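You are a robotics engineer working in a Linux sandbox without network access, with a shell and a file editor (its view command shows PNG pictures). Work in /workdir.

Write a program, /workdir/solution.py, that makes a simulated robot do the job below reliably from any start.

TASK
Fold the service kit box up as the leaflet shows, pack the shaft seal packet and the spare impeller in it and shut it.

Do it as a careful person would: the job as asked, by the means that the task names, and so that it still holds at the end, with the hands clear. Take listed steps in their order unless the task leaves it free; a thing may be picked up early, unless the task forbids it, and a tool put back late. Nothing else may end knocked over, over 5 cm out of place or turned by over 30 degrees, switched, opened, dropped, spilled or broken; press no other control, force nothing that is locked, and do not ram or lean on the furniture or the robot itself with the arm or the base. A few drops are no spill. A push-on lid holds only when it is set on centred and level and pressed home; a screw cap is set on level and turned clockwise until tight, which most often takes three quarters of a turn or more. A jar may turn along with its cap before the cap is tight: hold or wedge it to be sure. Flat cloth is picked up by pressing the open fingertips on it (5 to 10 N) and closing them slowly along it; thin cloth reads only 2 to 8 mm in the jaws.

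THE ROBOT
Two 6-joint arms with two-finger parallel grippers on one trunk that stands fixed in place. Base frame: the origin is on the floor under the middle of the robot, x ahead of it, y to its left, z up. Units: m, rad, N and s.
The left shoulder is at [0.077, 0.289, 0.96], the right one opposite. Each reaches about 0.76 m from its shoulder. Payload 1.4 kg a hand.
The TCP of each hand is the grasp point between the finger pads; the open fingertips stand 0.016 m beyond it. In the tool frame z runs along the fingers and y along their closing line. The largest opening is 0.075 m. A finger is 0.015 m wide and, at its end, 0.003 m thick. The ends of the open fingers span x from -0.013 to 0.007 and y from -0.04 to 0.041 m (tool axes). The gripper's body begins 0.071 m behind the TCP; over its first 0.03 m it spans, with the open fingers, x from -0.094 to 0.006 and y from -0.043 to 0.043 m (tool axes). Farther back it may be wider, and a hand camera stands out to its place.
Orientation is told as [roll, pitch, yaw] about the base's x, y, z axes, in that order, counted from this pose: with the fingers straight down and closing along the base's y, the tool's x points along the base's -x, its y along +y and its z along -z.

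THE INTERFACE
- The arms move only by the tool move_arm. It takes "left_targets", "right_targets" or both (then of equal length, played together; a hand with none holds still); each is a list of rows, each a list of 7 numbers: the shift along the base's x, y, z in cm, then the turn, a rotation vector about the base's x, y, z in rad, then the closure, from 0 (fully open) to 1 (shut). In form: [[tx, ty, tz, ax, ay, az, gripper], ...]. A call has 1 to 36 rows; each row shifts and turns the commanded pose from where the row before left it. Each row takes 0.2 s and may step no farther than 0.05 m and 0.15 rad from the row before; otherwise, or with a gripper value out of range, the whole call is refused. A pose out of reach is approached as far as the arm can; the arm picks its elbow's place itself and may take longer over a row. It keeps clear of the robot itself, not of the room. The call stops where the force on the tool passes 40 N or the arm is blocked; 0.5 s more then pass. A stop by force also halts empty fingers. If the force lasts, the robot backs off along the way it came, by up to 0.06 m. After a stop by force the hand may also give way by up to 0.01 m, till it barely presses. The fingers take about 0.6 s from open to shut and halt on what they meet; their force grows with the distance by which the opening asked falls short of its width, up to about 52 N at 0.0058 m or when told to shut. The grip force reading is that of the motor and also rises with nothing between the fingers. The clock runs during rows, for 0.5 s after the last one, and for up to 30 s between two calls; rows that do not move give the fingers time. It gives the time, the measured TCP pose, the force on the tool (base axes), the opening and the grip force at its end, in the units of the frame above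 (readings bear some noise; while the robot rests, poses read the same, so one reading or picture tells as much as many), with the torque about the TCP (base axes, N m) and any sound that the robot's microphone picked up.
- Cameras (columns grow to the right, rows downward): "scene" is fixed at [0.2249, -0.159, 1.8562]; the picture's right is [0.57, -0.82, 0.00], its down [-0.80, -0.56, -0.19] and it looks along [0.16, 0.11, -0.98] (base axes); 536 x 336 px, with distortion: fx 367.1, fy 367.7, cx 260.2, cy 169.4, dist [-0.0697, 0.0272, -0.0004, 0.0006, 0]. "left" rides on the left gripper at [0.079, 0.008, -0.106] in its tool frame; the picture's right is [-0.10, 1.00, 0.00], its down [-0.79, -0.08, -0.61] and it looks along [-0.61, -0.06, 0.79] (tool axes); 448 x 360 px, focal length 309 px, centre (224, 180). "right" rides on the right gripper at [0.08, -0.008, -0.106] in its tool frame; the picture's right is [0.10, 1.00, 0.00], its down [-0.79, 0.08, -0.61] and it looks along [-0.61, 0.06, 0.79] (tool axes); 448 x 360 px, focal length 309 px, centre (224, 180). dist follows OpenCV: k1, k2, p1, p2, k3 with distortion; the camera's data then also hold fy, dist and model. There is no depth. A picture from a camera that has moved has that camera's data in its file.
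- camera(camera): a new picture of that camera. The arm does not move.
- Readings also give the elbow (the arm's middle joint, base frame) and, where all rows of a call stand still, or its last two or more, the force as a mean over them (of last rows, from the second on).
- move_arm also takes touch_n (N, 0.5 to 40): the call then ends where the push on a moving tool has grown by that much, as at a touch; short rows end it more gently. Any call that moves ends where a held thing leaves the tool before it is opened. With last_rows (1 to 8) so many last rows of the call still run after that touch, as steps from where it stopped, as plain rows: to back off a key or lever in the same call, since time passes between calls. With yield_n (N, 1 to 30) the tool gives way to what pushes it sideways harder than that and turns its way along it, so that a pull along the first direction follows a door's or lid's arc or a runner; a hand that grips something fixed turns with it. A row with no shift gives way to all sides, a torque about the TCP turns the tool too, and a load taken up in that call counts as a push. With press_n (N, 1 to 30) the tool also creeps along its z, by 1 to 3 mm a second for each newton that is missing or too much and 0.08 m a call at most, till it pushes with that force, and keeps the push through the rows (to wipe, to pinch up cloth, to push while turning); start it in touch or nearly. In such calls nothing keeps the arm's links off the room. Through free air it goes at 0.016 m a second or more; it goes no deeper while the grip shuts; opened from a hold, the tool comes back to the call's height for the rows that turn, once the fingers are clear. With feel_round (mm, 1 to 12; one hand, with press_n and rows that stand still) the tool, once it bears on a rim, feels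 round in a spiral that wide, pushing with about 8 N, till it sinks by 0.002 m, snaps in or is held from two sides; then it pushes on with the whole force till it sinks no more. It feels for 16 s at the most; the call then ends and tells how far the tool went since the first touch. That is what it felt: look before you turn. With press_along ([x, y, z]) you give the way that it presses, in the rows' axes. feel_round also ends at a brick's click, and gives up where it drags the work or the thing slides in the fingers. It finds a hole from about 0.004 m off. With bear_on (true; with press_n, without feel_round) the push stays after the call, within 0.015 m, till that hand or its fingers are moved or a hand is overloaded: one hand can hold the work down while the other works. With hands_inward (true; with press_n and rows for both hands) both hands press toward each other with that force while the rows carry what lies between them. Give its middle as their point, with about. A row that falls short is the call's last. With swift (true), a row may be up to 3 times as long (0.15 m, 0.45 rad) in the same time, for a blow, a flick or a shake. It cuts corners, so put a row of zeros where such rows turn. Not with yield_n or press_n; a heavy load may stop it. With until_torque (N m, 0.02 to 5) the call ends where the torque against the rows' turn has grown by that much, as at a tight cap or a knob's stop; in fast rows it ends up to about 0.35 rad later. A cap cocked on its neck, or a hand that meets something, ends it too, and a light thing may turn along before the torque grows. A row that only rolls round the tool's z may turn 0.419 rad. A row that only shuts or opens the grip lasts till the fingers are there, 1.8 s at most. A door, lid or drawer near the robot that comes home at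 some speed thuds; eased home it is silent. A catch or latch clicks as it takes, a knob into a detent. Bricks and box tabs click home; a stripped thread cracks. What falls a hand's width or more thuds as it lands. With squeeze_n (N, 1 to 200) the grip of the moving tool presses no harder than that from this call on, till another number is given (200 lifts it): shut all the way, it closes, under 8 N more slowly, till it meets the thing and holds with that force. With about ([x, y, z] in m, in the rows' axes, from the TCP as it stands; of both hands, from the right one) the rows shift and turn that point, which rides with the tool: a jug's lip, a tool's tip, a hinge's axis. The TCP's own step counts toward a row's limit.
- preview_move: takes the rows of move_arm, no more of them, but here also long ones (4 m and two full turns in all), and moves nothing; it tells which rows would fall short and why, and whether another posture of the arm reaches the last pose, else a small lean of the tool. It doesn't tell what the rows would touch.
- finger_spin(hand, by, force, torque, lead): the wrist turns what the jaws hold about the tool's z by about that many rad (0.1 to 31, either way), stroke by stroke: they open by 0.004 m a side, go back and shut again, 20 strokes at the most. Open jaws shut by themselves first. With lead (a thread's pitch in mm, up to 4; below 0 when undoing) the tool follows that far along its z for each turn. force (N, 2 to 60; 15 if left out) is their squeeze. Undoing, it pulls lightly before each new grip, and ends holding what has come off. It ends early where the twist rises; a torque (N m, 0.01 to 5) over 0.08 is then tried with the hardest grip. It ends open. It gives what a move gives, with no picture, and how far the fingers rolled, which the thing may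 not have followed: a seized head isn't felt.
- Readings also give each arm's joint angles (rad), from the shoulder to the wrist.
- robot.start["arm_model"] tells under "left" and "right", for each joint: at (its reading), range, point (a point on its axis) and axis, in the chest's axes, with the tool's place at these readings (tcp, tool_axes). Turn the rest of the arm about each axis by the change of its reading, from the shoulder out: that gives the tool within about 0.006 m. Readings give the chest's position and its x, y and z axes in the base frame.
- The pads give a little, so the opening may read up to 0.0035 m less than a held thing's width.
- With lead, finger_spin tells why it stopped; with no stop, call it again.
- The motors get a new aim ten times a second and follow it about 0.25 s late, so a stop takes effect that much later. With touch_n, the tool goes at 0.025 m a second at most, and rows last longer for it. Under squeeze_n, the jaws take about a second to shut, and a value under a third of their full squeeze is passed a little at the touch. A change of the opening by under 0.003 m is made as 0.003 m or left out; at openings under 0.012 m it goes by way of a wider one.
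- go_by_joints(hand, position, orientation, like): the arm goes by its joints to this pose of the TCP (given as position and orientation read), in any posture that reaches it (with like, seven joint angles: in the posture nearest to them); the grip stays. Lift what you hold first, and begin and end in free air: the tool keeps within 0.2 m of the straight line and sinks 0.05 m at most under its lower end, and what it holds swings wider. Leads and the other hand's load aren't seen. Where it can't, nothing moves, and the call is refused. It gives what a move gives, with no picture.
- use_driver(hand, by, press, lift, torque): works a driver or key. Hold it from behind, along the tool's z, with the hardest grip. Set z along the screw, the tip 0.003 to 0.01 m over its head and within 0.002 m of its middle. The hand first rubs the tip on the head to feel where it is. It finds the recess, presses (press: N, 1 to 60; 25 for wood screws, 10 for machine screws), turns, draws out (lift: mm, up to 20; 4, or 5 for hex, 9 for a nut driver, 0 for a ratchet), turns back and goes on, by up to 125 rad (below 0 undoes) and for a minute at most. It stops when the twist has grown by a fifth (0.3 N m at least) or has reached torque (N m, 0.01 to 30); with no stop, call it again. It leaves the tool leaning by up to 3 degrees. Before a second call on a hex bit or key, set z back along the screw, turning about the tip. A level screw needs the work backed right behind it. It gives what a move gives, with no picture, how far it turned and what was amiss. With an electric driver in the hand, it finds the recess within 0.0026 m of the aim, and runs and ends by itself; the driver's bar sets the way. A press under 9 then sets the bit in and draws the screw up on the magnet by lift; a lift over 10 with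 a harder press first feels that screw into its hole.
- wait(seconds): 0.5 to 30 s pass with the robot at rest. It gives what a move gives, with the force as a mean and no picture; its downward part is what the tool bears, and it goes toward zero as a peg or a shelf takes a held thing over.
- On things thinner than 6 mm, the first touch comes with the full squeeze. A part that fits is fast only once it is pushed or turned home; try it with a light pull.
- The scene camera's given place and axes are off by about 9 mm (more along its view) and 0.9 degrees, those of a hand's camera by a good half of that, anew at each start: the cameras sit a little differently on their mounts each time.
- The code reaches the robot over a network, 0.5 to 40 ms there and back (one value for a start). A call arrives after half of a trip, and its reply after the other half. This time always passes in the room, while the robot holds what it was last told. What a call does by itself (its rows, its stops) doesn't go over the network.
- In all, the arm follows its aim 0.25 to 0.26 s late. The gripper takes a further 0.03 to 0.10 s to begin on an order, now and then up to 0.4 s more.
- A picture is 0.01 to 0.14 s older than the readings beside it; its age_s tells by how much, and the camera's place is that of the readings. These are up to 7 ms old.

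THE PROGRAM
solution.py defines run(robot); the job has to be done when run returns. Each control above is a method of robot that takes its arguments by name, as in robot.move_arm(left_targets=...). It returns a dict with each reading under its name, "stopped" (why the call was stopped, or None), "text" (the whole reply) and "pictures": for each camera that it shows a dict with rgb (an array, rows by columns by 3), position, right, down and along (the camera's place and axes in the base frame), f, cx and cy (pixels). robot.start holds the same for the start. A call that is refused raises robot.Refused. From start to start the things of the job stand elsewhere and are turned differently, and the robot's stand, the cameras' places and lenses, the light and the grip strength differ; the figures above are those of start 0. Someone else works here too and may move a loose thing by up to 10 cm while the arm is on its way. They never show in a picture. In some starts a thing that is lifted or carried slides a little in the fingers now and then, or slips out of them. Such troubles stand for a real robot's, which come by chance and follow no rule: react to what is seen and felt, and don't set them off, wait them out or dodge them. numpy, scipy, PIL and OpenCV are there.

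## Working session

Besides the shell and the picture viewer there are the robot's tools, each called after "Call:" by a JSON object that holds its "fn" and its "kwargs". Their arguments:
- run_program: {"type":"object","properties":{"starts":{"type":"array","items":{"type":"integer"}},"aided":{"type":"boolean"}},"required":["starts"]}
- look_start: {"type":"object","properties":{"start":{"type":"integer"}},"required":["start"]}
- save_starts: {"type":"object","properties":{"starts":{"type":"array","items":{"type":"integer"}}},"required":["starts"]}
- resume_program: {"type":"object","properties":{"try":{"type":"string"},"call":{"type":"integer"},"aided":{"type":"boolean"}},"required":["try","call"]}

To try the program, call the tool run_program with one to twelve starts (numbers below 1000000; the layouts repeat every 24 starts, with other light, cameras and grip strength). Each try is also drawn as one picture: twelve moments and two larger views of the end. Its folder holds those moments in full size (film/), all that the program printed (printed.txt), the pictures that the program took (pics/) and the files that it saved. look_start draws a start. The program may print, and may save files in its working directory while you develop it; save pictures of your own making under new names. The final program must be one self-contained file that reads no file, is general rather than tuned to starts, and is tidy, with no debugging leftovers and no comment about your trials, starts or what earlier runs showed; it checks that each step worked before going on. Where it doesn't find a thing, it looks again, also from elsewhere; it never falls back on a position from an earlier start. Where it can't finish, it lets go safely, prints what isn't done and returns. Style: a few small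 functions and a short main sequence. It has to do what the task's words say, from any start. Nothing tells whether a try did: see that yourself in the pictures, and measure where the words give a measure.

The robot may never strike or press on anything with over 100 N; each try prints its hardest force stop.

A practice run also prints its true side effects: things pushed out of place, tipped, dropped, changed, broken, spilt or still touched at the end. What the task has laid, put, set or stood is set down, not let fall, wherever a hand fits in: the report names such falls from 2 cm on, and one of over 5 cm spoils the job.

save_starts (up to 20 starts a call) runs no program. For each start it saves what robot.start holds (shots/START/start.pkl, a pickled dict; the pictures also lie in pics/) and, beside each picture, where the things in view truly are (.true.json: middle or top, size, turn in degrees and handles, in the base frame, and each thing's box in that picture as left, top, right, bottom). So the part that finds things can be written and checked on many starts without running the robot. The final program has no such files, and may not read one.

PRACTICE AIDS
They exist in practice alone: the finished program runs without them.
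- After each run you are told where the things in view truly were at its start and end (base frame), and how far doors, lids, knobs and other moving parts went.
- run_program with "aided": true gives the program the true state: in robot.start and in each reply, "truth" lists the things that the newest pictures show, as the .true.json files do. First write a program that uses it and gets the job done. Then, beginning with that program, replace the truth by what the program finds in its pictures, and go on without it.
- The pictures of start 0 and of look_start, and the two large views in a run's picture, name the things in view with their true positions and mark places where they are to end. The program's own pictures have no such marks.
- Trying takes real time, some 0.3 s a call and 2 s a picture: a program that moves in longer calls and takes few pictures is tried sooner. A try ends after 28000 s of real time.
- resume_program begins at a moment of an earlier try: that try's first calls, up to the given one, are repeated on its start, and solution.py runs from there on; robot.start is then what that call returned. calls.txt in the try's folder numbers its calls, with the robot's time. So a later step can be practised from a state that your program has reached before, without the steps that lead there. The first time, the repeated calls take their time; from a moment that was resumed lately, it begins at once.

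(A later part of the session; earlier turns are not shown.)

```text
truly, at the end (base frame, m): service kit box middle [0.391, 0.024, 0.741], turned 11.0 degrees; shaft seal packet middle [0.418, 0.032, 0.752], turned 11.0 degrees; service kit box inside top [0.391, 0.025, 0.743], turned 11.0 degrees; spare impeller middle [0.348, 0.016, 0.751], turned -139.0 degrees; leaflet middle [0.483, 0.451, 0.873], turned -26.0 degrees; service kit box wall top middle [0.404, -0.049, 0.795], turned to 89.5 degrees (shut 90.0, open 0.0); service kit box front wall middle [0.405, -0.052, 0.768], turned to 89.5 degrees (shut 90.0, open 0.0); service kit box inner wall middle [0.404, -0.045, 0.768], turned to 89.8 degrees (shut 90.0, open 0.0); service kit box lid flap middle [0.403, -0.041, 0.773], turned to 87.5 degrees (shut 90.0, open 0.0); service kit box right front ear middle [0.461, -0.038, 0.768], turned to 89.6 degrees (shut 90.0, open 0.0); service kit box left side middle [0.306, 0.008, 0.768], turned to 89.9 degrees (shut 90.0, open 0.0); service kit box left back ear middle [0.321, 0.085, 0.768], turned to 89.5 degrees (shut 90.0, open 0.0); service kit box back wall middle [0.377, 0.1, 0.768], turned to 87.6 degrees (shut 90.0, open 0.0); service kit box lid middle [0.39, 0.031, 0.795], turned to 92.2 degrees (shut 90.0, open 0.0); service kit box right back ear middle [0.434, 0.106, 0.768], turned to 89.5 degrees (shut 90.0, open 0.0); service kit box right lid wing middle [0.469, 0.042, 0.774], turned to 93.9 degrees (shut 90.0, open 0.0)
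truly, parts that move: service kit box back wall turns from 90 (shut) to 0 (open) degrees: -0 at the start, -2.1 to 90.5 on the way, 87.6 at the end; service kit box lid turns from 90 (shut) to 0 (open) degrees: 0 at the start, -0.6 to 92.2 on the way, 92.2 at the end; service kit box right lid wing turns from 90 (shut) to 0 (open) degrees: 0 at the start, 0 to 163.6 on the way, 93.9 at the end; service kit box right back ear turns from 90 (shut) to 0 (open) degrees: 0 at the start, -71.8 to 147.5 on the way, 89.5 at the end; service kit box left lid wing turns from 90 (shut) to 0 (open) degrees: 0 at the start, 0 to 162.5 on the way, 93.7 at the end; service kit box lid flap turns from 90 (shut) to 0 (open) degrees: 0 at the start, 0 to 130.1 on the way, 87.5 at the end; service kit box left back ear turns from 90 (shut) to 0 (open) degrees: 0 at the start, -71.5 to 147.6 on the way, 89.5 at the end; service kit box right side turns from 90 (shut) to 0 (open) degrees: -0 at the start, -0 to 159 on the way, 89.5 at the end

start 2054: the program ran to its end; ended at 1094 s after 537 calls; force stops 0; side effects: none; picture: runs/138_start2054/film.png
truly, at the start (base frame, m): service kit box middle [0.329, 0.16, 0.741], turned 53.0 degrees; shaft seal packet middle [0.714, 0.013, 0.749], turned -110.0 degrees; service kit box inside top [0.328, 0.161, 0.743], turned 53.0 degrees; spare impeller middle [0.527, -0.103, 0.748], turned 18.0 degrees; service kit box back wall middle [0.247, 0.223, 0.741], turned to -0.0 degrees (shut 90.0, open 0.0); service kit box left side middle [0.26, 0.07, 0.741], turned to -0.0 degrees (shut 90.0, open 0.0); service kit box left back ear middle [0.179, 0.132, 0.741], turned to 0.0 degrees (shut 90.0, open 0.0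); service kit box right side middle [0.398, 0.25, 0.741], turned to -0.0 degrees (shut 90.0, open 0.0); service kit box right back ear middle [0.316, 0.312, 0.741], turned to 0.0 degrees (shut 90.0, open 0.0); service kit box front wall middle [0.411, 0.097, 0.741], turned to -0.0 degrees (shut 90.0, open 0.0); service kit box lid middle [0.169, 0.282, 0.741], turned to 0.0 degrees (shut 90.0, open 0.0); service kit box left front ear middle [0.342, 0.008, 0.741], turned to -0.0 degrees (shut 90.0, open 0.0); service kit box wall top middle [0.435, 0.079, 0.741], turned to -0.0 degrees (shut 90.0, open 0.0); service kit box left lid wing middle [0.105, 0.203, 0.741], turned to 0.0 degrees (shut 90.0, open 0.0); service kit box right front ear middle [0.479, 0.187, 0.741], turned to -0.0 degrees (shut 90.0, open 0.0); service kit box right lid wing middle [0.229, 0.365, 0.741], turned to 0.0 degrees (shut 90.0, open 0.0)
truly, at the end (base frame, m): service kit box middle [0.414, 0.054, 0.741], turned 9.0 degrees; shaft seal packet middle [0.445, 0.059, 0.752], turned -172.0 degrees; service kit box inside top [0.414, 0.056, 0.743], turned 9.0 degrees; spare impeller middle [0.372, 0.048, 0.751], turned -2.0 degrees; service kit box wall top middle [0.426, -0.019, 0.795], turned to 89.5 degrees (shut 90.0, open 0.0); service kit box front wall middle [0.427, -0.022, 0.768], turned to 89.5 degrees (shut 90.0, open 0.0); service kit box inner wall middle [0.426, -0.015, 0.768], turned to 89.7 degrees (shut 90.0, open 0.0); service kit box lid flap middle [0.425, -0.01, 0.774], turned to 87.9 degrees (shut 90.0, open 0.0); service kit box left back ear middle [0.346, 0.117, 0.768], turned to 89.5 degrees (shut 90.0, open 0.0); service kit box right front ear middle [0.483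, -0.009, 0.768], turned to 89.6 degrees (shut 90.0, open 0.0); service kit box left side middle [0.329, 0.04, 0.768], turned to 89.8 degrees (shut 90.0, open 0.0); leaflet middle [0.621, 0.452, 0.873], turned -39.0 degrees; service kit box right back ear middle [0.459, 0.136, 0.768], turned to 89.5 degrees (shut 90.0, open 0.0); service kit box lid middle [0.413, 0.061, 0.795], turned to 91.8 degrees (shut 90.0, open 0.0)
truly, parts that move: service kit box back wall turns from 90 (shut) to 0 (open) degrees: -0 at the start, -2.2 to 90.5 on the way, 87.6 at the end; service kit box left side turns from 90 (shut) to 0 (open) degrees: -0 at the start, -0 to 152.6 on the way, 89.8 at the end; service kit box left back ear turns from 90 (shut) to 0 (open) degrees: 0 at the start, -51 to 147.5 on the way, 89.5 at the end; service kit box right side turns from 90 (shut) to 0 (open) degrees: -0 at the start, -0 to 150.5 on the way, 89.5 at the end; service kit box right back ear turns from 90 (shut) to 0 (open) degrees: 0 at the start, -43.1 to 146.9 on the way, 89.5 at the end; service kit box front wall turns from 90 (shut) to 0 (open) degrees: -0 at the start, -0 to 90.5 on the way, 89.5 at the end; service kit box lid turns from 90 (shut) to 0 (open) degrees: 0 at the start, -0.6 to 92.2 on the way, 91.8 at the end; service kit box left front ear turns from 90 (shut) to 0 (open) degrees: -0 at the start, -51 to 148.6 on the way, 89.6 at the end

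start 2055: the program ran to its end; ended at 1207 s after 595 calls; force stops 0; side effects: none; picture: runs/138_start2055/film.png
truly, at the start (base frame, m): service kit box middle [0.514, 0.137, 0.741], turned 20.0 degrees; shaft seal packet middle [0.575, -0.131, 0.749], turned -72.0 degrees; service kit box inside top [0.514, 0.139, 0.743], turned 20.0 degrees; spare impeller middle [0.392, -0.103, 0.748], turned -92.0 degrees; service kit box left back ear middle [0.373, 0.195, 0.741], turned to 0.0 degrees (shut 90.0, open 0.0); service kit box left side middle [0.408, 0.099, 0.741], turned to -0.0 degrees (shut 90.0, open 0.0); service kit box left lid wing middle [0.348, 0.295, 0.741], turned to 0.0 degrees (shut 90.0, open 0.0); service kit box back wall middle [0.479, 0.235, 0.741], turned to -0.0 degrees (shut 90.0, open 0.0); service kit box left front ear middle [0.443, 0.002, 0.741], turned to -0.0 degrees (shut 90.0, open 0.0); service kit box lid middle [0.445, 0.327, 0.741], turned to 0.0 degrees (shut 90.0, open 0.0); service kit box front wall middle [0.549, 0.04, 0.741], turned to -0.0 degrees (shut 90.0, open 0.0); service kit box lid flap middle [0.413, 0.414, 0.741], turned to 0.0 degrees (shut 90.0, open 0.0); service kit box wall top middle [0.56, 0.012, 0.741], turned to -0.0 degrees (shut 90.0, open 0.0); service kit box right back ear middle [0.585, 0.272, 0.741], turned to 0.0 degrees (shut 90.0, open 0.0); service kit box inner wall middle [0.57, -0.015, 0.741], turned to -0.0 degrees (shut 90.0, open 0.0); service kit box right side middle [0.62, 0.176, 0.741], turned to -0.0 degrees (shut 90.0, open 0.0)
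truly, at the end (base frame, m): service kit box middle [0.422, 0.044, 0.741], turned 7.0 degrees; shaft seal packet middle [0.457, 0.051, 0.752], turned 6.0 degrees; service kit box inside top [0.422, 0.046, 0.743], turned 7.0 degrees; spare impeller middle [0.382, 0.04, 0.751], turned -142.0 degrees; service kit box wall top middle [0.431, -0.029, 0.795], turned to 87.4 degrees (shut 90.0, open 0.0); service kit box front wall middle [0.432, -0.032, 0.768], turned to 89.5 degrees (shut 90.0, open 0.0); service kit box inner wall middle [0.431, -0.025, 0.769], turned to 91.8 degrees (shut 90.0, open 0.0); service kit box lid flap middle [0.43, -0.021, 0.773], turned to 87.4 degrees (shut 90.0, open 0.0); service kit box left back ear middle [0.357, 0.11, 0.768], turned to 89.5 degrees (shut 90.0, open 0.0); service kit box back wall middle [0.413, 0.121, 0.768], turned to 87.6 degrees (shut 90.0, open 0.0); service kit box right front ear middle [0.488, -0.022, 0.768], turned to 89.6 degrees (shut 90.0, open 0.0); service kit box left side middle [0.337, 0.034, 0.768], turned to 90.0 degrees (shut 90.0, open 0.0); service kit box right back ear middle [0.471, 0.124, 0.768], turned to 89.5 degrees (shut 90.0, open 0.0); service kit box lid middle [0.422, 0.051, 0.795], turned to 92.3 degrees (shut 90.0, open 0.0)
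truly, parts that move: service kit box left back ear turns from 90 (shut) to 0 (open) degrees: 0 at the start, -59.6 to 148.2 on the way, 89.5 at the end; service kit box left side turns from 90 (shut) to 0 (open) degrees: -0 at the start, -0.1 to 155.2 on the way, 90 at the end; service kit box left lid wing turns from 90 (shut) to 0 (open) degrees: 0 at the start, 0 to 164.1 on the way, 94.3 at the end; service kit box back wall turns from 90 (shut) to 0 (open) degrees: -0 at the start, -1.1 to 90.5 on the way, 87.6 at the end; service kit box left front ear turns from 90 (shut) to 0 (open) degrees: -0 at the start, -59.6 to 148.3 on the way, 89.6 at the end; service kit box lid turns from 90 (shut) to 0 (open) degrees: 0 at the start, -0.5 to 92.3 on the way, 92.3 at the end; service kit box front wall turns from 90 (shut) to 0 (open) degrees: -0 at the start, -0.1 to 90.5 on the way, 89.5 at the end; service kit box lid flap turns from 90 (shut) to 0 (open) degrees: 0 at the start, 0 to 130.9 on the way, 87.4 at the end

start 2056: the program ran to its end; ended at 1200 s after 573 calls; force stops 0; side effects: none; picture: runs/138_start2056/film.png
truly, at the start (base frame, m): service kit box middle [0.329, 0.127, 0.741], turned 33.0 degrees; shaft seal packet middle [0.572, 0.052, 0.749], turned 43.0 degrees; service kit box inside top [0.328, 0.128, 0.743], turned 33.0 degrees; spare impeller middle [0.616, -0.152, 0.748], turned 163.0 degrees; service kit box right back ear middle [0.367, 0.275, 0.741], turned to 0.0 degrees (shut 90.0, open 0.0); service kit box right side middle [0.423, 0.189, 0.741], turned to -0.0 degrees (shut 90.0, open 0.0); service kit box right lid wing middle [0.302, 0.354, 0.741], turned to 0.0 degrees (shut 90.0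, open 0.0); service kit box back wall middle [0.272, 0.213, 0.741], turned to -0.0 degrees (shut 90.0, open 0.0); service kit box lid middle [0.218, 0.295, 0.741], turned to 0.0 degrees (shut 90.0, open 0.0); leaflet middle [0.509, 0.473, 0.873], turned -46.0 degrees; service kit box right front ear middle [0.48, 0.104, 0.741], turned to -0.0 degrees (shut 90.0, open 0.0); service kit box left back ear middle [0.178, 0.15, 0.741], turned to 0.0 degrees (shut 90.0, open 0.0); service kit box lid flap middle [0.167, 0.373, 0.741], turned to 0.0 degrees (shut 90.0, open 0.0); service kit box front wall middle [0.386, 0.041, 0.741], turned to -0.0 degrees (shut 90.0, open 0.0); service kit box left side middle [0.235, 0.065, 0.741], turned to -0.0 degrees (shut 90.0, open 0.0); service kit box wall top middle [0.403, 0.016, 0.741], turned to -0.0 degrees (shut 90.0, open 0.0)
truly, at the end (base frame, m): service kit box middle [0.418, 0.053, 0.741], turned 10.0 degrees; shaft seal packet middle [0.451, 0.059, 0.752], turned 7.0 degrees; service kit box inside top [0.418, 0.055, 0.743], turned 10.0 degrees; spare impeller middle [0.379, 0.043, 0.751], turned 161.0 degrees; leaflet middle [0.509, 0.473, 0.873], turned -46.0 degrees; service kit box wall top middle [0.43, -0.019, 0.795], turned to 87.8 degrees (shut 90.0, open 0.0); service kit box front wall middle [0.431, -0.023, 0.768], turned to 89.5 degrees (shut 90.0, open 0.0); service kit box inner wall middle [0.43, -0.016, 0.769], turned to 91.4 degrees (shut 90.0, open 0.0); service kit box lid flap middle [0.429, -0.011, 0.771], turned to 86.9 degrees (shut 90.0, open 0.0); service kit box left back ear middle [0.349, 0.116, 0.768], turned to 89.5 degrees (shut 90.0, open 0.0); service kit box right front ear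 middle [0.487, -0.01, 0.768], turned to 89.6 degrees (shut 90.0, open 0.0); service kit box left side middle [0.333, 0.039, 0.768], turned to 90.2 degrees (shut 90.0, open 0.0); service kit box right back ear middle [0.462, 0.135, 0.768], turned to 89.5 degrees (shut 90.0, open 0.0); service kit box lid middle [0.417, 0.06, 0.794], turned to 92.8 degrees (shut 90.0, open 0.0)
truly, parts that move: service kit box right back ear turns from 90 (shut) to 0 (open) degrees: 0 at the start, -57.5 to 147.9 on the way, 89.5 at the end; service kit box right side turns from 90 (shut) to 0 (open) degrees: -0 at the start, -0 to 154.5 on the way, 89.5 at the end; service kit box right lid wing turns from 90 (shut) to 0 (open) degrees: 0 at the start, 0 to 172 on the way, 97.7 at the end; service kit box back wall turns from 90 (shut) to 0 (open) degrees: -0 at the start, -2.7 to 90.5 on the way, 87.7 at the end; service kit box lid turns from 90 (shut) to 0 (open) degrees: 0 at the start, -0.5 to 92.8 on the way, 92.8 at the end; service kit box right front ear turns from 90 (shut) to 0 (open) degrees: -0 at the start, -57.5 to 147.2 on the way, 89.6 at the end; service kit box left back ear turns from 90 (shut) to 0 (open) degrees: 0 at the start, -54.9 to 147.7 on the way, 89.5 at the end; service kit box lid flap turns from 90 (shut) to 0 (open) degrees: 0 at the start, 0 to 119.1 on the way, 86.9 at the end

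start 2057: the program ran to its end; ended at 1266 s after 620 calls; force stops 0; side effects: none; picture: runs/138_start2057/film.png
truly, at the start (base frame, m): service kit box middle [0.378, 0.138, 0.741], turned 26.0 degrees; shaft seal packet middle [0.525, -0.039, 0.749], turned 15.0 degrees; service kit box inside top [0.377, 0.14, 0.743], turned 26.0 degrees; spare impeller middle [0.582, -0.122, 0.748], turned -133.0 degrees; service kit box back wall middle [0.333, 0.231, 0.741], turned to -0.0 degrees (shut 90.0, open 0.0); service kit box left back ear middle [0.231, 0.182, 0.741], turned to 0.0 degrees (shut 90.0, open 0.0); service kit box lid middle [0.291, 0.32, 0.741], turned to 0.0 degrees (shut 90.0, open 0.0); service kit box right back ear middle [0.435, 0.279, 0.741], turned to 0.0 degrees (shut 90.0, open 0.0); service kit box left side middle [0.275, 0.089, 0.741], turned to -0.0 degrees (shut 90.0, open 0.0); service kit box right side middle [0.48, 0.187, 0.741], turned to -0.0 degrees (shut 90.0, open 0.0); service kit box left lid wing middle [0.197, 0.278, 0.741], turned to 0.0 degrees (shut 90.0, open 0.0); service kit box right lid wing middle [0.381, 0.367, 0.741], turned to 0.0 degrees (shut 90.0, open 0.0); service kit box front wall middle [0.422, 0.045, 0.741], turned to -0.0 degrees (shut 90.0, open 0.0); service kit box left front ear middle [0.32, -0.003, 0.741], turned to -0.0 degrees (shut 90.0, open 0.0); service kit box wall top middle [0.435, 0.018, 0.741], turned to -0.0 degrees (shut 90.0, open 0.0); service kit box lid flap middle [0.25, 0.404, 0.741], turned to 0.0 degrees (shut 90.0, open 0.0)
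truly, at the end (base frame, m): service kit box middle [0.427, 0.048, 0.741], turned 8.0 degrees; shaft seal packet middle [0.458, 0.054, 0.752], turned 7.0 degrees; service kit box inside top [0.427, 0.05, 0.743], turned 8.0 degrees; spare impeller middle [0.392, 0.044, 0.751], turned -163.0 degrees; service kit box wall top middle [0.437, -0.025, 0.795], turned to 87.5 degrees (shut 90.0, open 0.0); service kit box front wall middle [0.438, -0.028, 0.768], turned to 89.5 degrees (shut 90.0, open 0.0); service kit box inner wall middle [0.437, -0.021, 0.769], turned to 91.8 degrees (shut 90.0, open 0.0); service kit box left back ear middle [0.36, 0.113, 0.768], turned to 89.6 degrees (shut 90.0, open 0.0); service kit box lid flap middle [0.436, -0.017, 0.766], turned to 87.1 degrees (shut 90.0, open 0.0); service kit box right front ear middle [0.494, -0.017, 0.768], turned to 89.6 degrees (shut 90.0, open 0.0); service kit box left side middle [0.341, 0.036, 0.768], turned to 89.8 degrees (shut 90.0, open 0.0); service kit box right back ear middle [0.474, 0.129, 0.768], turned to 89.6 degrees (shut 90.0, open 0.0); service kit box lid middle [0.426, 0.053, 0.791], turned to 93.0 degrees (shut 90.0, open 0.0); leaflet middle [0.677, 0.366, 0.873], turned -60.0 degrees
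truly, parts that move: service kit box back wall turns from 90 (shut) to 0 (open) degrees: -0 at the start, -2.5 to 90.5 on the way, 89.7 at the end; service kit box left back ear turns from 90 (shut) to 0 (open) degrees: 0 at the start, -53.7 to 147.4 on the way, 89.6 at the end; service kit box lid turns from 90 (shut) to 0 (open) degrees: 0 at the start, -0.5 to 93 on the way, 93 at the end; service kit box right back ear turns from 90 (shut) to 0 (open) degrees: 0 at the start, -66 to 147.4 on the way, 89.6 at the end; service kit box left side turns from 90 (shut) to 0 (open) degrees: -0 at the start, -0 to 153.6 on the way, 89.8 at the end; service kit box right side turns from 90 (shut) to 0 (open) degrees: -0 at the start, -0 to 157.3 on the way, 89.5 at the end; service kit box left lid wing turns from 90 (shut) to 0 (open) degrees: 0 at the start, 0 to 172 on the way, 98.2 at the end; service kit box right lid wing turns from 90 (shut) to 0 (open) degrees: 0 at the start, 0 to 172 on the way, 99 at the end

start 2058: the program ran to its end; ended at 1256 s after 599 calls; force stops 0; side effects: none; picture: runs/138_start2058/film.png
truly, at the start (base frame, m): service kit box middle [0.305, 0.233, 0.741], turned 27.0 degrees; shaft seal packet middle [0.545, 0.174, 0.749], turned -173.0 degrees; service kit box inside top [0.304, 0.234, 0.743], turned 27.0 degrees; spare impeller middle [0.567, -0.144, 0.748], turned 110.0 degrees; service kit box back wall middle [0.257, 0.324, 0.741], turned to -0.0 degrees (shut 90.0, open 0.0); service kit box right back ear middle [0.358, 0.376, 0.741], turned to 0.0 degrees (shut 90.0, open 0.0); service kit box right side middle [0.405, 0.285, 0.741], turned to -0.0 degrees (shut 90.0, open 0.0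); service kit box lid middle [0.212, 0.411, 0.741], turned to 0.0 degrees (shut 90.0, open 0.0); service kit box left back ear middle [0.157, 0.272, 0.741], turned to 0.0 degrees (shut 90.0, open 0.0); service kit box right lid wing middle [0.301, 0.461, 0.741], turned to 0.0 degrees (shut 90.0, open 0.0); service kit box left side middle [0.204, 0.18, 0.741], turned to -0.0 degrees (shut 90.0, open 0.0); service kit box front wall middle [0.352, 0.141, 0.741], turned to -0.0 degrees (shut 90.0, open 0.0); service kit box right front ear middle [0.452, 0.194, 0.741], turned to -0.0 degrees (shut 90.0, open 0.0); leaflet middle [0.445, 0.536, 0.873], turned -51.0 degrees; service kit box wall top middle [0.366, 0.114, 0.741], turned to -0.0 degrees (shut 90.0, open 0.0); service kit box left lid wing middle [0.12, 0.367, 0.741], turned to 0.0 degrees (shut 90.0, open 0.0)
truly, at the end (base frame, m): service kit box middle [0.404, 0.033, 0.741], turned 11.0 degrees; shaft seal packet middle [0.434, 0.043, 0.752], turned -170.0 degrees; service kit box inside top [0.404, 0.035, 0.743], turned 11.0 degrees; spare impeller middle [0.362, 0.026, 0.751], turned 111.0 degrees; leaflet middle [0.445, 0.536, 0.873], turned -51.0 degrees; service kit box wall top middle [0.418, -0.039, 0.795], turned to 83.6 degrees (shut 90.0, open 0.0); service kit box front wall middle [0.419, -0.042, 0.768], turned to 89.5 degrees (shut 90.0, open 0.0); service kit box inner wall middle [0.417, -0.035, 0.769], turned to 95.6 degrees (shut 90.0, open 0.0); service kit box lid flap middle [0.417, -0.031, 0.773], turned to 87.5 degrees (shut 90.0, open 0.0); service kit box left back ear middle [0.334, 0.095, 0.768], turned to 89.5 degrees (shut 90.0, open 0.0); service kit box left side middle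 [0.319, 0.017, 0.768], turned to 90.1 degrees (shut 90.0, open 0.0); service kit box right front ear middle [0.474, -0.028, 0.768], turned to 89.6 degrees (shut 90.0, open 0.0); service kit box right back ear middle [0.446, 0.116, 0.768], turned to 89.5 degrees (shut 90.0, open 0.0); service kit box lid middle [0.403, 0.04, 0.795], turned to 92.2 degrees (shut 90.0, open 0.0)
truly, parts that move: service kit box back wall turns from 90 (shut) to 0 (open) degrees: -0 at the start, -2.5 to 90.5 on the way, 87.6 at the end; service kit box right back ear turns from 90 (shut) to 0 (open) degrees: 0 at the start, -32.2 to 147 on the way, 89.5 at the end; service kit box right side turns from 90 (shut) to 0 (open) degrees: -0 at the start, -0 to 147.9 on the way, 89.5 at the end; service kit box lid turns from 90 (shut) to 0 (open) degrees: 0 at the start, -0.5 to 92.2 on the way, 92.2 at the end; service kit box left back ear turns from 90 (shut) to 0 (open) degrees: 0 at the start, -64.5 to 147.9 on the way, 89.5 at the end; service kit box right lid wing turns from 90 (shut) to 0 (open) degrees: 0 at the start, -0.1 to 160.9 on the way, 92.6 at the end; service kit box left side turns from 90 (shut) to 0 (open) degrees: -0 at the start, -0 to 156.8 on the way, 90.1 at the end; service kit box front wall turns from 90 (shut) to 0 (open) degrees: -0 at the start, -0 to 90.5 on the way, 89.5 at the end

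start 2059: the program ran to its end; ended at 1185 s after 586 calls; force stops 0; side effects: none; picture: runs/138_start2059/film.png
truly, at the start (base frame, m): service kit box middle [0.474, 0.18, 0.741], turned 24.0 degrees; shaft seal packet middle [0.583, -0.138, 0.749], turned 127.0 degrees; service kit box inside top [0.473, 0.182, 0.743], turned 24.0 degrees; spare impeller middle [0.444, -0.216, 0.748], turned 172.0 degrees; service kit box left back ear middle [0.329, 0.228, 0.741], turned to 0.0 degrees (shut 90.0, open 0.0); service kit box left side middle [0.37, 0.134, 0.741], turned to -0.0 degrees (shut 90.0, open 0.0); service kit box left lid wing middle [0.298, 0.326, 0.741], turned to 0.0 degrees (shut 90.0, open 0.0); service kit box left front ear middle [0.412, 0.041, 0.741], turned to -0.0 degrees (shut 90.0, open 0.0); service kit box back wall middle [0.432, 0.275, 0.741], turned to -0.0 degrees (shut 90.0, open 0.0); service kit box lid middle [0.392, 0.364, 0.741], turned to 0.0 degrees (shut 90.0, open 0.0); service kit box front wall middle [0.515, 0.086, 0.741], turned to -0.0 degrees (shut 90.0, open 0.0); service kit box wall top middle [0.527, 0.058, 0.741], turned to -0.0 degrees (shut 90.0, open 0.0); service kit box inner wall middle [0.539, 0.031, 0.741], turned to -0.0 degrees (shut 90.0, open 0.0); service kit box lid flap middle [0.355, 0.45, 0.741], turned to 0.0 degrees (shut 90.0, open 0.0); service kit box right side middle [0.577, 0.226, 0.741], turned to -0.0 degrees (shut 90.0, open 0.0); service kit box right lid wing middle [0.485, 0.409, 0.741], turned to 0.0 degrees (shut 90.0, open 0.0)
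truly, at the end (base frame, m): service kit box middle [0.427, 0.046, 0.741], turned 7.0 degrees; shaft seal packet middle [0.458, 0.05, 0.752], turned -174.0 degrees; service kit box inside top [0.427, 0.047, 0.743], turned 7.0 degrees; spare impeller middle [0.387, 0.041, 0.751], turned 172.0 degrees; service kit box wall top middle [0.436, -0.027, 0.795], turned to 84.0 degrees (shut 90.0, open 0.0); service kit box front wall middle [0.437, -0.03, 0.768], turned to 89.5 degrees (shut 90.0, open 0.0); service kit box left back ear middle [0.362, 0.112, 0.768], turned to 89.5 degrees (shut 90.0, open 0.0); service kit box inner wall middle [0.436, -0.023, 0.769], turned to 95.2 degrees (shut 90.0, open 0.0); service kit box lid flap middle [0.435, -0.019, 0.773], turned to 87.5 degrees (shut 90.0, open 0.0); service kit box right front ear middle [0.493, -0.02, 0.768], turned to 89.6 degrees (shut 90.0, open 0.0); service kit box left side middle [0.342, 0.035, 0.768], turned to 90.1 degrees (shut 90.0, open 0.0); service kit box left lid wing middle [0.346, 0.04, 0.774], turned to 92.2 degrees (shut 90.0, open 0.0); service kit box right back ear middle [0.475, 0.126, 0.768], turned to 89.5 degrees (shut 90.0, open 0.0); service kit box lid middle [0.426, 0.053, 0.795], turned to 92.3 degrees (shut 90.0, open 0.0)
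truly, parts that move: service kit box left back ear turns from 90 (shut) to 0 (open) degrees: 0 at the start, -62.6 to 147.1 on the way, 89.5 at the end; service kit box left side turns from 90 (shut) to 0 (open) degrees: -0 at the start, -0 to 156.1 on the way, 90.1 at the end; service kit box left lid wing turns from 90 (shut) to 0 (open) degrees: 0 at the start, 0 to 159.9 on the way, 92.2 at the end; service kit box left front ear turns from 90 (shut) to 0 (open) degrees: -0 at the start, -62.7 to 149 on the way, 89.6 at the end; service kit box back wall turns from 90 (shut) to 0 (open) degrees: -0 at the start, -1.9 to 90.5 on the way, 87.6 at the end; service kit box lid turns from 90 (shut) to 0 (open) degrees: 0 at the start, -0.5 to 92.3 on the way, 92.3 at the end; service kit box front wall turns from 90 (shut) to 0 (open) degrees: -0 at the start, -0.1 to 90.5 on the way, 89.5 at the end; service kit box wall top turns from 90 (shut) to 0 (open) degrees: -0 at the start, -0.6 to 98.4 on the way, 84 at the end
```

```bash
cd /workdir; for s in 2048 2049 2050 2051 2052 2053 2054 2055 2056 2057 2058 2059; do echo "$s: $(cat runs/138_start$s/printed.txt | head -5)"; done; ls runs/138_start2057 runs/138_start2057/film
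```

```text
2048: 
2049: 
2050: 
2051: 
2052: 
2053: 
2054: 
2055: 
2056: 
2057: 
2058: 
2059: 
runs/138_start2057:
calls.txt
film
film.png
pics
printed.txt
solution.py

runs/138_start2057/film:
00_0s.png
01_63s.png
02_118s.png
03_205s.png
04_340s.png
05_416s.png
06_649s.png
07_817s.png
08_930s.png
09_1017s.png
10_1194s.png
11_1266s.png
```

View /workdir/runs/138_start2057/film.png

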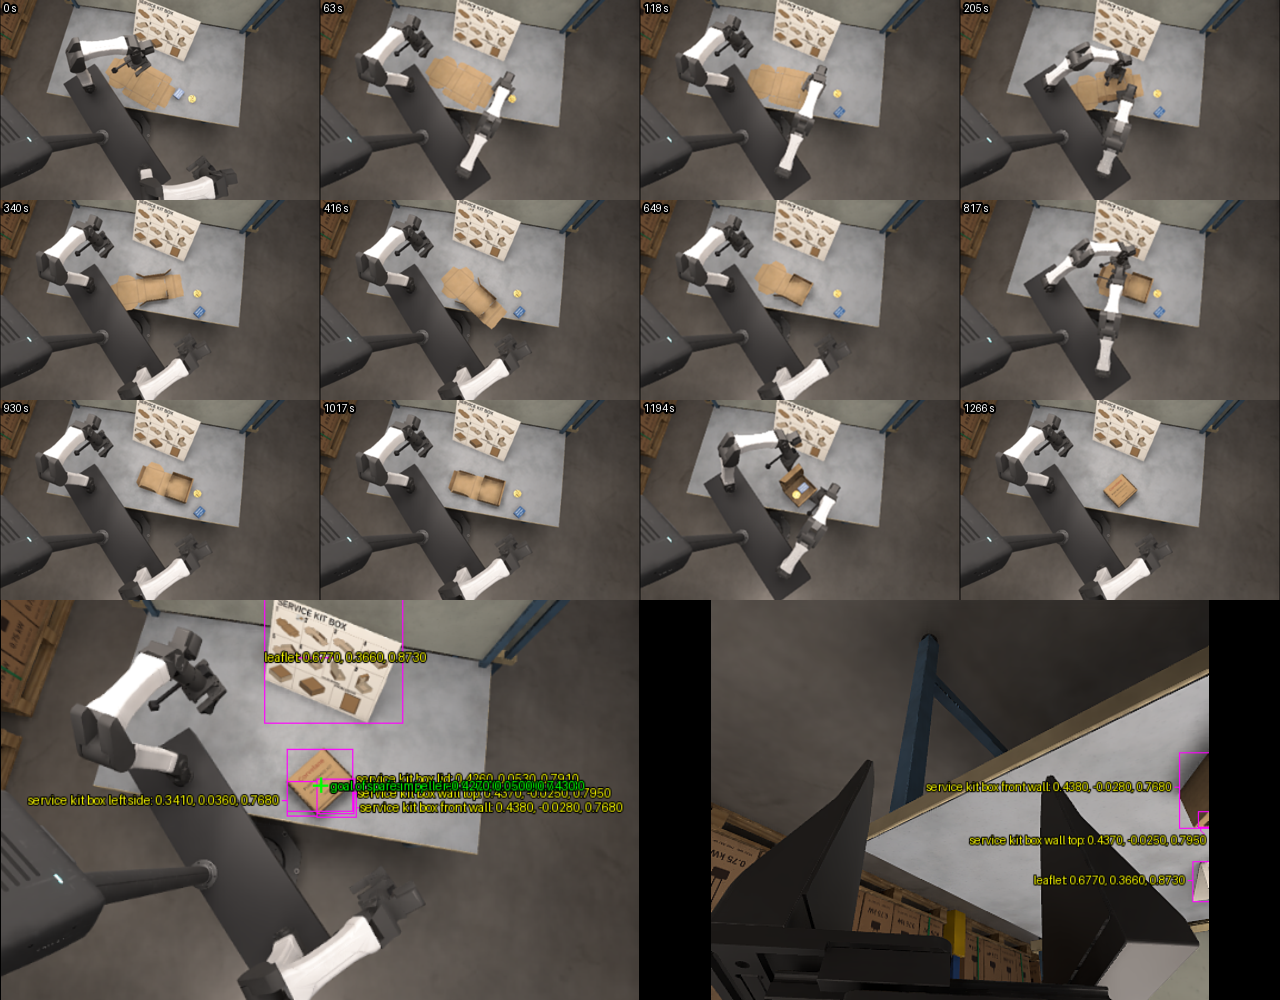

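```bash
cd /workdir; cat > dev/ends.py <<'E'
import sys,glob,numpy as np
from PIL import Image, ImageDraw
run=sys.argv[1]
ds=sorted(glob.glob(f'runs/{run}_start*'))
tiles=[]
for d in ds:
    f=sorted(glob.glob(d+'/film/11_*.png'))[-1]
    im=Image.open(f).convert('RGB'); w,h=im.size
    im=im.crop((int(w*.25),int(h*.15),int(w*.8),int(h*.85))).resize((400,320),Image.LANCZOS)
    ImageDraw.Draw(im).text((4,4),d.split('start')[-1],fill=(255,255,0))
    tiles.append(np.array(im))
while len(tiles)%4: tiles.append(tiles[0]*0)
Image.fromarray(np.vstack([np.hstack(tiles[i:i+4]) for i in range(0,len(tiles),4)])).save('dev/out/ends.png')
E
python dev/ends.py 138
```

```text
(no output)
```

View /workdir/dev/out/ends.png

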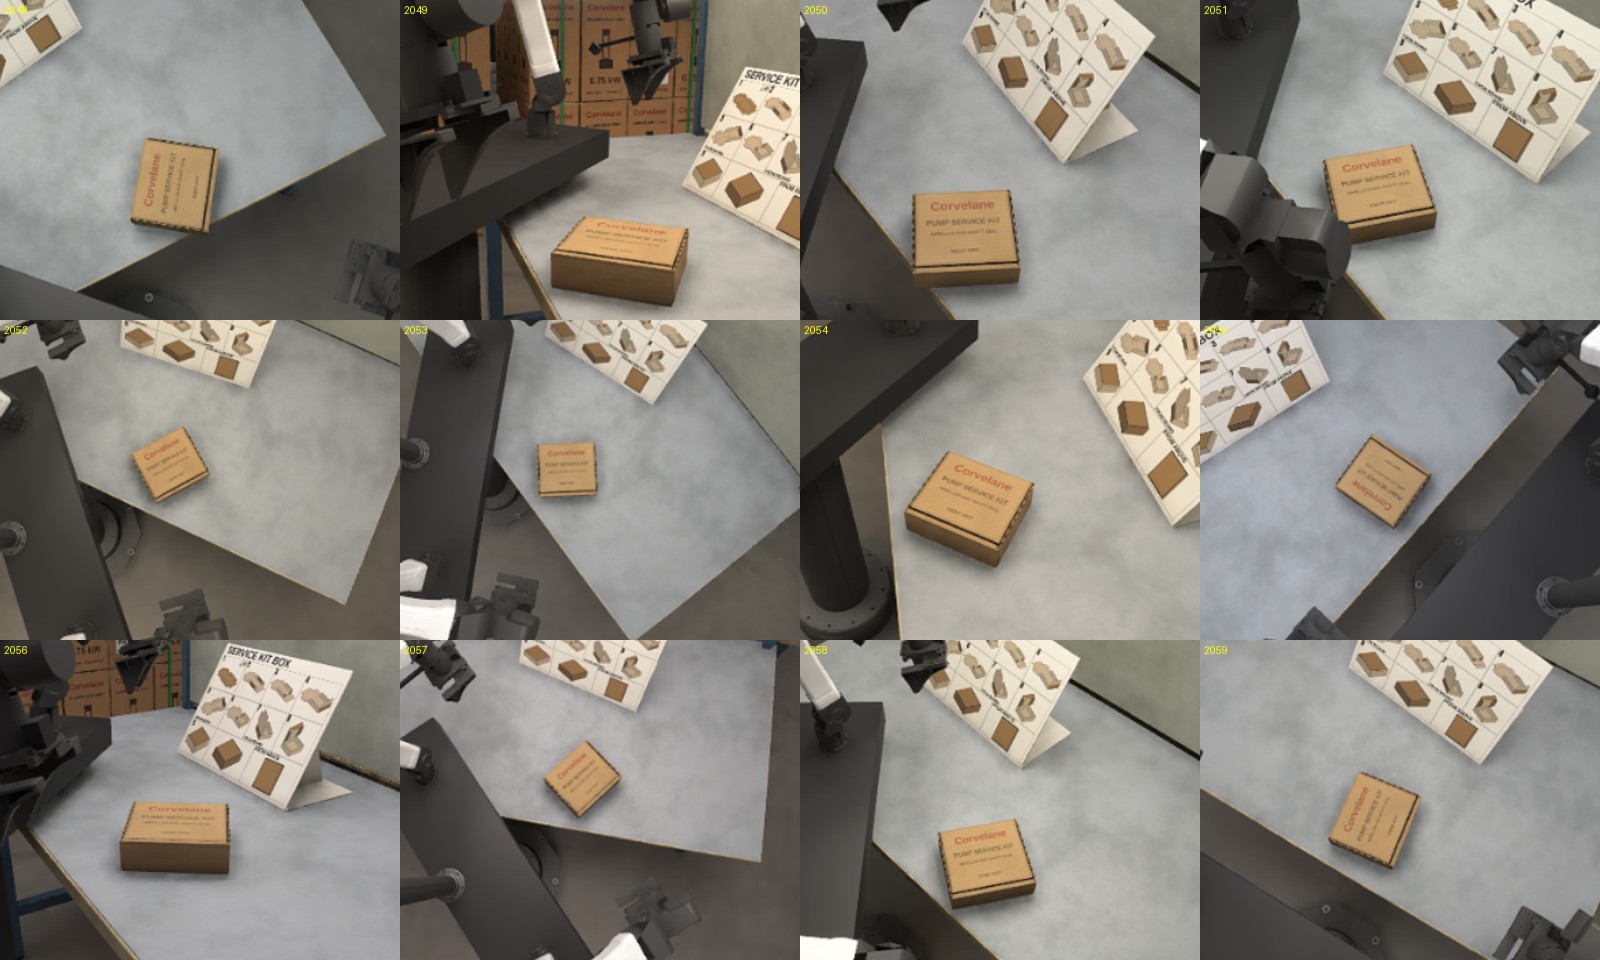

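Call:
{"fn": "run_program", "kwargs": {"starts": [2060,2061,2062,2063,2064,2065,2066,2067,2068,2069,2070,2071]}}

```text
start 2060: the program ran to its end; ended at 1429 s after 732 calls; force stops 0; side effects: none; picture: runs/139_start2060/film.png
truly, at the start (base frame, m): service kit box middle [0.52, 0.179, 0.741], turned 33.0 degrees; shaft seal packet middle [0.563, -0.173, 0.749], turned 131.0 degrees; service kit box inside top [0.519, 0.18, 0.743], turned 33.0 degrees; spare impeller middle [0.408, -0.087, 0.748], turned 178.0 degrees; service kit box lid flap middle [0.358, 0.425, 0.741], turned to 0.0 degrees (shut 90.0, open 0.0); service kit box lid middle [0.41, 0.347, 0.741], turned to -0.0 degrees (shut 90.0, open 0.0); service kit box right lid wing middle [0.493, 0.406, 0.741], turned to 0.0 degrees (shut 90.0, open 0.0); service kit box left lid wing middle [0.322, 0.293, 0.741], turned to 0.0 degrees (shut 90.0, open 0.0); service kit box back wall middle [0.463, 0.265, 0.741], turned to -0.0 degrees (shut 90.0, open 0.0); service kit box right back ear middle [0.558, 0.326, 0.741], turned to 0.0 degrees (shut 90.0, open 0.0); service kit box left back ear middle [0.369, 0.202, 0.741], turned to 0.0 degrees (shut 90.0, open 0.0)
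truly, at the end (base frame, m): service kit box middle [0.443, 0.01, 0.741], turned 5.0 degrees; service kit box wall top middle [0.449, -0.063, 0.795], turned to 82.4 degrees (shut 90.0, open 0.0); service kit box front wall middle [0.449, -0.066, 0.768], turned to 89.5 degrees (shut 90.0, open 0.0); service kit box inner wall middle [0.449, -0.059, 0.769], turned to 96.7 degrees (shut 90.0, open 0.0); service kit box lid flap middle [0.448, -0.055, 0.773], turned to 87.6 degrees (shut 90.0, open 0.0); service kit box left side middle [0.357, 0.003, 0.768], turned to 90.2 degrees (shut 90.0, open 0.0); service kit box lid middle [0.443, 0.018, 0.795], turned to 92.1 degrees (shut 90.0, open 0.0); service kit box back wall middle [0.437, 0.088, 0.768], turned to 87.6 degrees (shut 90.0, open 0.0)
truly, parts that move: service kit box lid flap turns from 90 (shut) to 0 (open) degrees: 0 at the start, 0 to 133.4 on the way, 87.6 at the end; service kit box lid turns from 90 (shut) to 0 (open) degrees: -0 at the start, -0.7 to 92.6 on the way, 92.1 at the end; service kit box right lid wing turns from 90 (shut) to 0 (open) degrees: 0 at the start, 0 to 167.1 on the way, 95.6 at the end; service kit box left lid wing turns from 90 (shut) to 0 (open) degrees: 0 at the start, 0 to 172 on the way, 101.9 at the end; service kit box back wall turns from 90 (shut) to 0 (open) degrees: -0 at the start, -1.5 to 90.5 on the way, 87.6 at the end; service kit box right back ear turns from 90 (shut) to 0 (open) degrees: 0 at the start, -55.7 to 146.9 on the way, 89.5 at the end; service kit box left back ear turns from 90 (shut) to 0 (open) degrees: 0 at the start, -47.2 to 147.6 on the way, 89.5 at the end; service kit box left side turns from 90 (shut) to 0 (open) degrees: -0 at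 the start, -0.2 to 151.7 on the way, 90.2 at the end

start 2061: the program ran to its end; ended at 1157 s after 574 calls; force stops 0; side effects: none; picture: runs/139_start2061/film.png
truly, at the start (base frame, m): service kit box middle [0.501, 0.055, 0.741], turned 19.0 degrees; shaft seal packet middle [0.767, -0.179, 0.749], turned -83.0 degrees; service kit box inside top [0.5, 0.056, 0.743], turned 19.0 degrees; spare impeller middle [0.632, -0.221, 0.748], turned -42.0 degrees; service kit box lid flap middle [0.407, 0.334, 0.741], turned to 0.0 degrees (shut 90.0, open 0.0); service kit box left front ear middle [0.426, -0.079, 0.741], turned to -0.0 degrees (shut 90.0, open 0.0); service kit box left side middle [0.393, 0.018, 0.741], turned to -0.0 degrees (shut 90.0, open 0.0); service kit box lid middle [0.436, 0.245, 0.741], turned to 0.0 degrees (shut 90.0, open 0.0); service kit box inner wall middle [0.552, -0.1, 0.741], turned to -0.0 degrees (shut 90.0, open 0.0); service kit box wall top middle [0.543, -0.072, 0.741], turned to -0.0 degrees (shut 90.0, open 0.0); service kit box left lid wing middle [0.339, 0.216, 0.741], turned to 0.0 degrees (shut 90.0, open 0.0); service kit box right lid wing middle [0.532, 0.281, 0.741], turned to 0.0 degrees (shut 90.0, open 0.0); service kit box front wall middle [0.534, -0.043, 0.741], turned to -0.0 degrees (shut 90.0, open 0.0); service kit box left back ear middle [0.361, 0.116, 0.741], turned to 0.0 degrees (shut 90.0, open 0.0); service kit box back wall middle [0.468, 0.152, 0.741], turned to -0.0 degrees (shut 90.0, open 0.0); service kit box right back ear middle [0.575, 0.188, 0.741], turned to 0.0 degrees (shut 90.0, open 0.0)
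truly, at the end (base frame, m): service kit box middle [0.42, 0.05, 0.741], turned 8.0 degrees; shaft seal packet middle [0.45, 0.054, 0.752], turned -173.0 degrees; service kit box inside top [0.419, 0.051, 0.743], turned 8.0 degrees; spare impeller middle [0.376, 0.043, 0.751], turned -42.0 degrees; service kit box wall top middle [0.43, -0.023, 0.795], turned to 83.3 degrees (shut 90.0, open 0.0); service kit box front wall middle [0.43, -0.026, 0.768], turned to 89.5 degrees (shut 90.0, open 0.0); service kit box inner wall middle [0.429, -0.019, 0.769], turned to 95.9 degrees (shut 90.0, open 0.0); service kit box lid flap middle [0.429, -0.015, 0.773], turned to 87.7 degrees (shut 90.0, open 0.0); service kit box left back ear middle [0.353, 0.114, 0.768], turned to 89.5 degrees (shut 90.0, open 0.0); service kit box back wall middle [0.409, 0.127, 0.768], turned to 87.6 degrees (shut 90.0, open 0.0); service kit box right front ear middle [0.486, -0.015, 0.768], turned to 89.6 degrees (shut 90.0, open 0.0); service kit box left side middle [0.334, 0.038, 0.768], turned to 90.1 degrees (shut 90.0, open 0.0); service kit box right back ear middle [0.466, 0.13, 0.768], turned to 89.5 degrees (shut 90.0, open 0.0); service kit box lid middle [0.419, 0.057, 0.795], turned to 92.0 degrees (shut 90.0, open 0.0)
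truly, parts that move: service kit box lid flap turns from 90 (shut) to 0 (open) degrees: 0 at the start, 0 to 132.7 on the way, 87.7 at the end; service kit box left front ear turns from 90 (shut) to 0 (open) degrees: -0 at the start, -64 to 148.4 on the way, 89.6 at the end; service kit box left side turns from 90 (shut) to 0 (open) degrees: -0 at the start, -0.1 to 156.5 on the way, 90.1 at the end; service kit box lid turns from 90 (shut) to 0 (open) degrees: 0 at the start, -0.6 to 92.2 on the way, 92 at the end; service kit box inner wall turns from 90 (shut) to 0 (open) degrees: -0 at the start, -0.9 to 109.6 on the way, 95.9 at the end; service kit box wall top turns from 90 (shut) to 0 (open) degrees: -0 at the start, -1.2 to 98.5 on the way, 83.3 at the end; service kit box left lid wing turns from 90 (shut) to 0 (open) degrees: 0 at the start, 0 to 172 on the way, 98.7 at the end; service kit box right lid wing turns from 90 (shut) to 0 (open) degrees: 0 at the start, 0 to 172 on the way, 98.5 at the end

start 2062: the program ran to its end; ended at 1348 s after 629 calls; force stops 0; side effects: none; picture: runs/139_start2062/film.png
truly, at the start (base frame, m): service kit box middle [0.37, 0.162, 0.741], turned 77.0 degrees; shaft seal packet middle [0.499, -0.041, 0.749], turned 20.0 degrees; service kit box inside top [0.368, 0.162, 0.743], turned 77.0 degrees; spare impeller middle [0.662, -0.001, 0.748], turned -176.0 degrees; service kit box back wall middle [0.269, 0.185, 0.741], turned to -0.0 degrees (shut 90.0, open 0.0); service kit box right side middle [0.395, 0.272, 0.741], turned to -0.0 degrees (shut 90.0, open 0.0); service kit box right back ear middle [0.295, 0.295, 0.741], turned to 0.0 degrees (shut 90.0, open 0.0);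 service kit box front wall middle [0.47, 0.138, 0.741], turned to -0.0 degrees (shut 90.0, open 0.0); service kit box lid middle [0.173, 0.206, 0.741], turned to -0.0 degrees (shut 90.0, open 0.0); service kit box left side middle [0.344, 0.051, 0.741], turned to 0.0 degrees (shut 90.0, open 0.0); service kit box left back ear middle [0.244, 0.074, 0.741], turned to 0.0 degrees (shut 90.0, open 0.0); service kit box right front ear middle [0.495, 0.249, 0.741], turned to -0.0 degrees (shut 90.0, open 0.0); service kit box right lid wing middle [0.193, 0.307, 0.741], turned to 0.0 degrees (shut 90.0, open 0.0); service kit box wall top middle [0.499, 0.132, 0.741], turned to -0.0 degrees (shut 90.0, open 0.0); service kit box left lid wing middle [0.147, 0.108, 0.741], turned to 0.0 degrees (shut 90.0, open 0.0); service kit box inner wall middle [0.528, 0.125, 0.741], turned to -0.0 degrees (shut 90.0, open 0.0)
truly, at the end (base frame, m): service kit box middle [0.413, 0.053, 0.741], turned 9.0 degrees; shaft seal packet middle [0.444, 0.06, 0.752], turned 8.0 degrees; service kit box inside top [0.413, 0.054, 0.743], turned 9.0 degrees; spare impeller middle [0.373, 0.048, 0.751], turned -147.0 degrees; leaflet middle [0.555, 0.493, 0.873], turned -32.0 degrees; service kit box wall top middle [0.424, -0.02, 0.795], turned to 86.8 degrees (shut 90.0, open 0.0); service kit box left back ear middle [0.346, 0.117, 0.768], turned to 89.5 degrees (shut 90.0, open 0.0); service kit box front wall middle [0.424, -0.023, 0.768], turned to 89.5 degrees (shut 90.0, open 0.0); service kit box inner wall middle [0.423, -0.016, 0.769], turned to 92.5 degrees (shut 90.0, open 0.0); service kit box lid flap middle [0.423, -0.012, 0.774], turned to 87.9 degrees (shut 90.0, open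 0.0); service kit box back wall middle [0.402, 0.129, 0.768], turned to 87.6 degrees (shut 90.0, open 0.0); service kit box right front ear middle [0.481, -0.012, 0.768], turned to 89.6 degrees (shut 90.0, open 0.0); service kit box left side middle [0.327, 0.04, 0.768], turned to 89.9 degrees (shut 90.0, open 0.0); service kit box right back ear middle [0.459, 0.134, 0.768], turned to 89.5 degrees (shut 90.0, open 0.0); service kit box lid middle [0.412, 0.06, 0.795], turned to 91.8 degrees (shut 90.0, open 0.0)
truly, parts that move: service kit box back wall turns from 90 (shut) to 0 (open) degrees: -0 at the start, -1.6 to 90.5 on the way, 87.6 at the end; service kit box right side turns from 90 (shut) to 0 (open) degrees: -0 at the start, -0 to 158.7 on the way, 89.6 at the end; service kit box right back ear turns from 90 (shut) to 0 (open) degrees: 0 at the start, -70.8 to 147.2 on the way, 89.5 at the end; service kit box front wall turns from 90 (shut) to 0 (open) degrees: -0 at the start, -0 to 90.5 on the way, 89.5 at the end; service kit box lid turns from 90 (shut) to 0 (open) degrees: -0 at the start, -0.6 to 92.2 on the way, 91.8 at the end; service kit box left side turns from 90 (shut) to 0 (open) degrees: 0 at the start, -0.1 to 152.4 on the way, 89.9 at the end; service kit box left back ear turns from 90 (shut) to 0 (open) degrees: 0 at the start, -49.7 to 148.6 on the way, 89.5 at the end; service kit box right front ear turns from 90 (shut) to 0 (open) degrees: -0 at the start, -70 to 147.4 on the way, 89.6 at the end

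start 2063: the program ran to its end; ended at 1270 s after 633 calls; force stops 1, the hardest at 40 N; side effects: none; picture: runs/139_start2063/film.png
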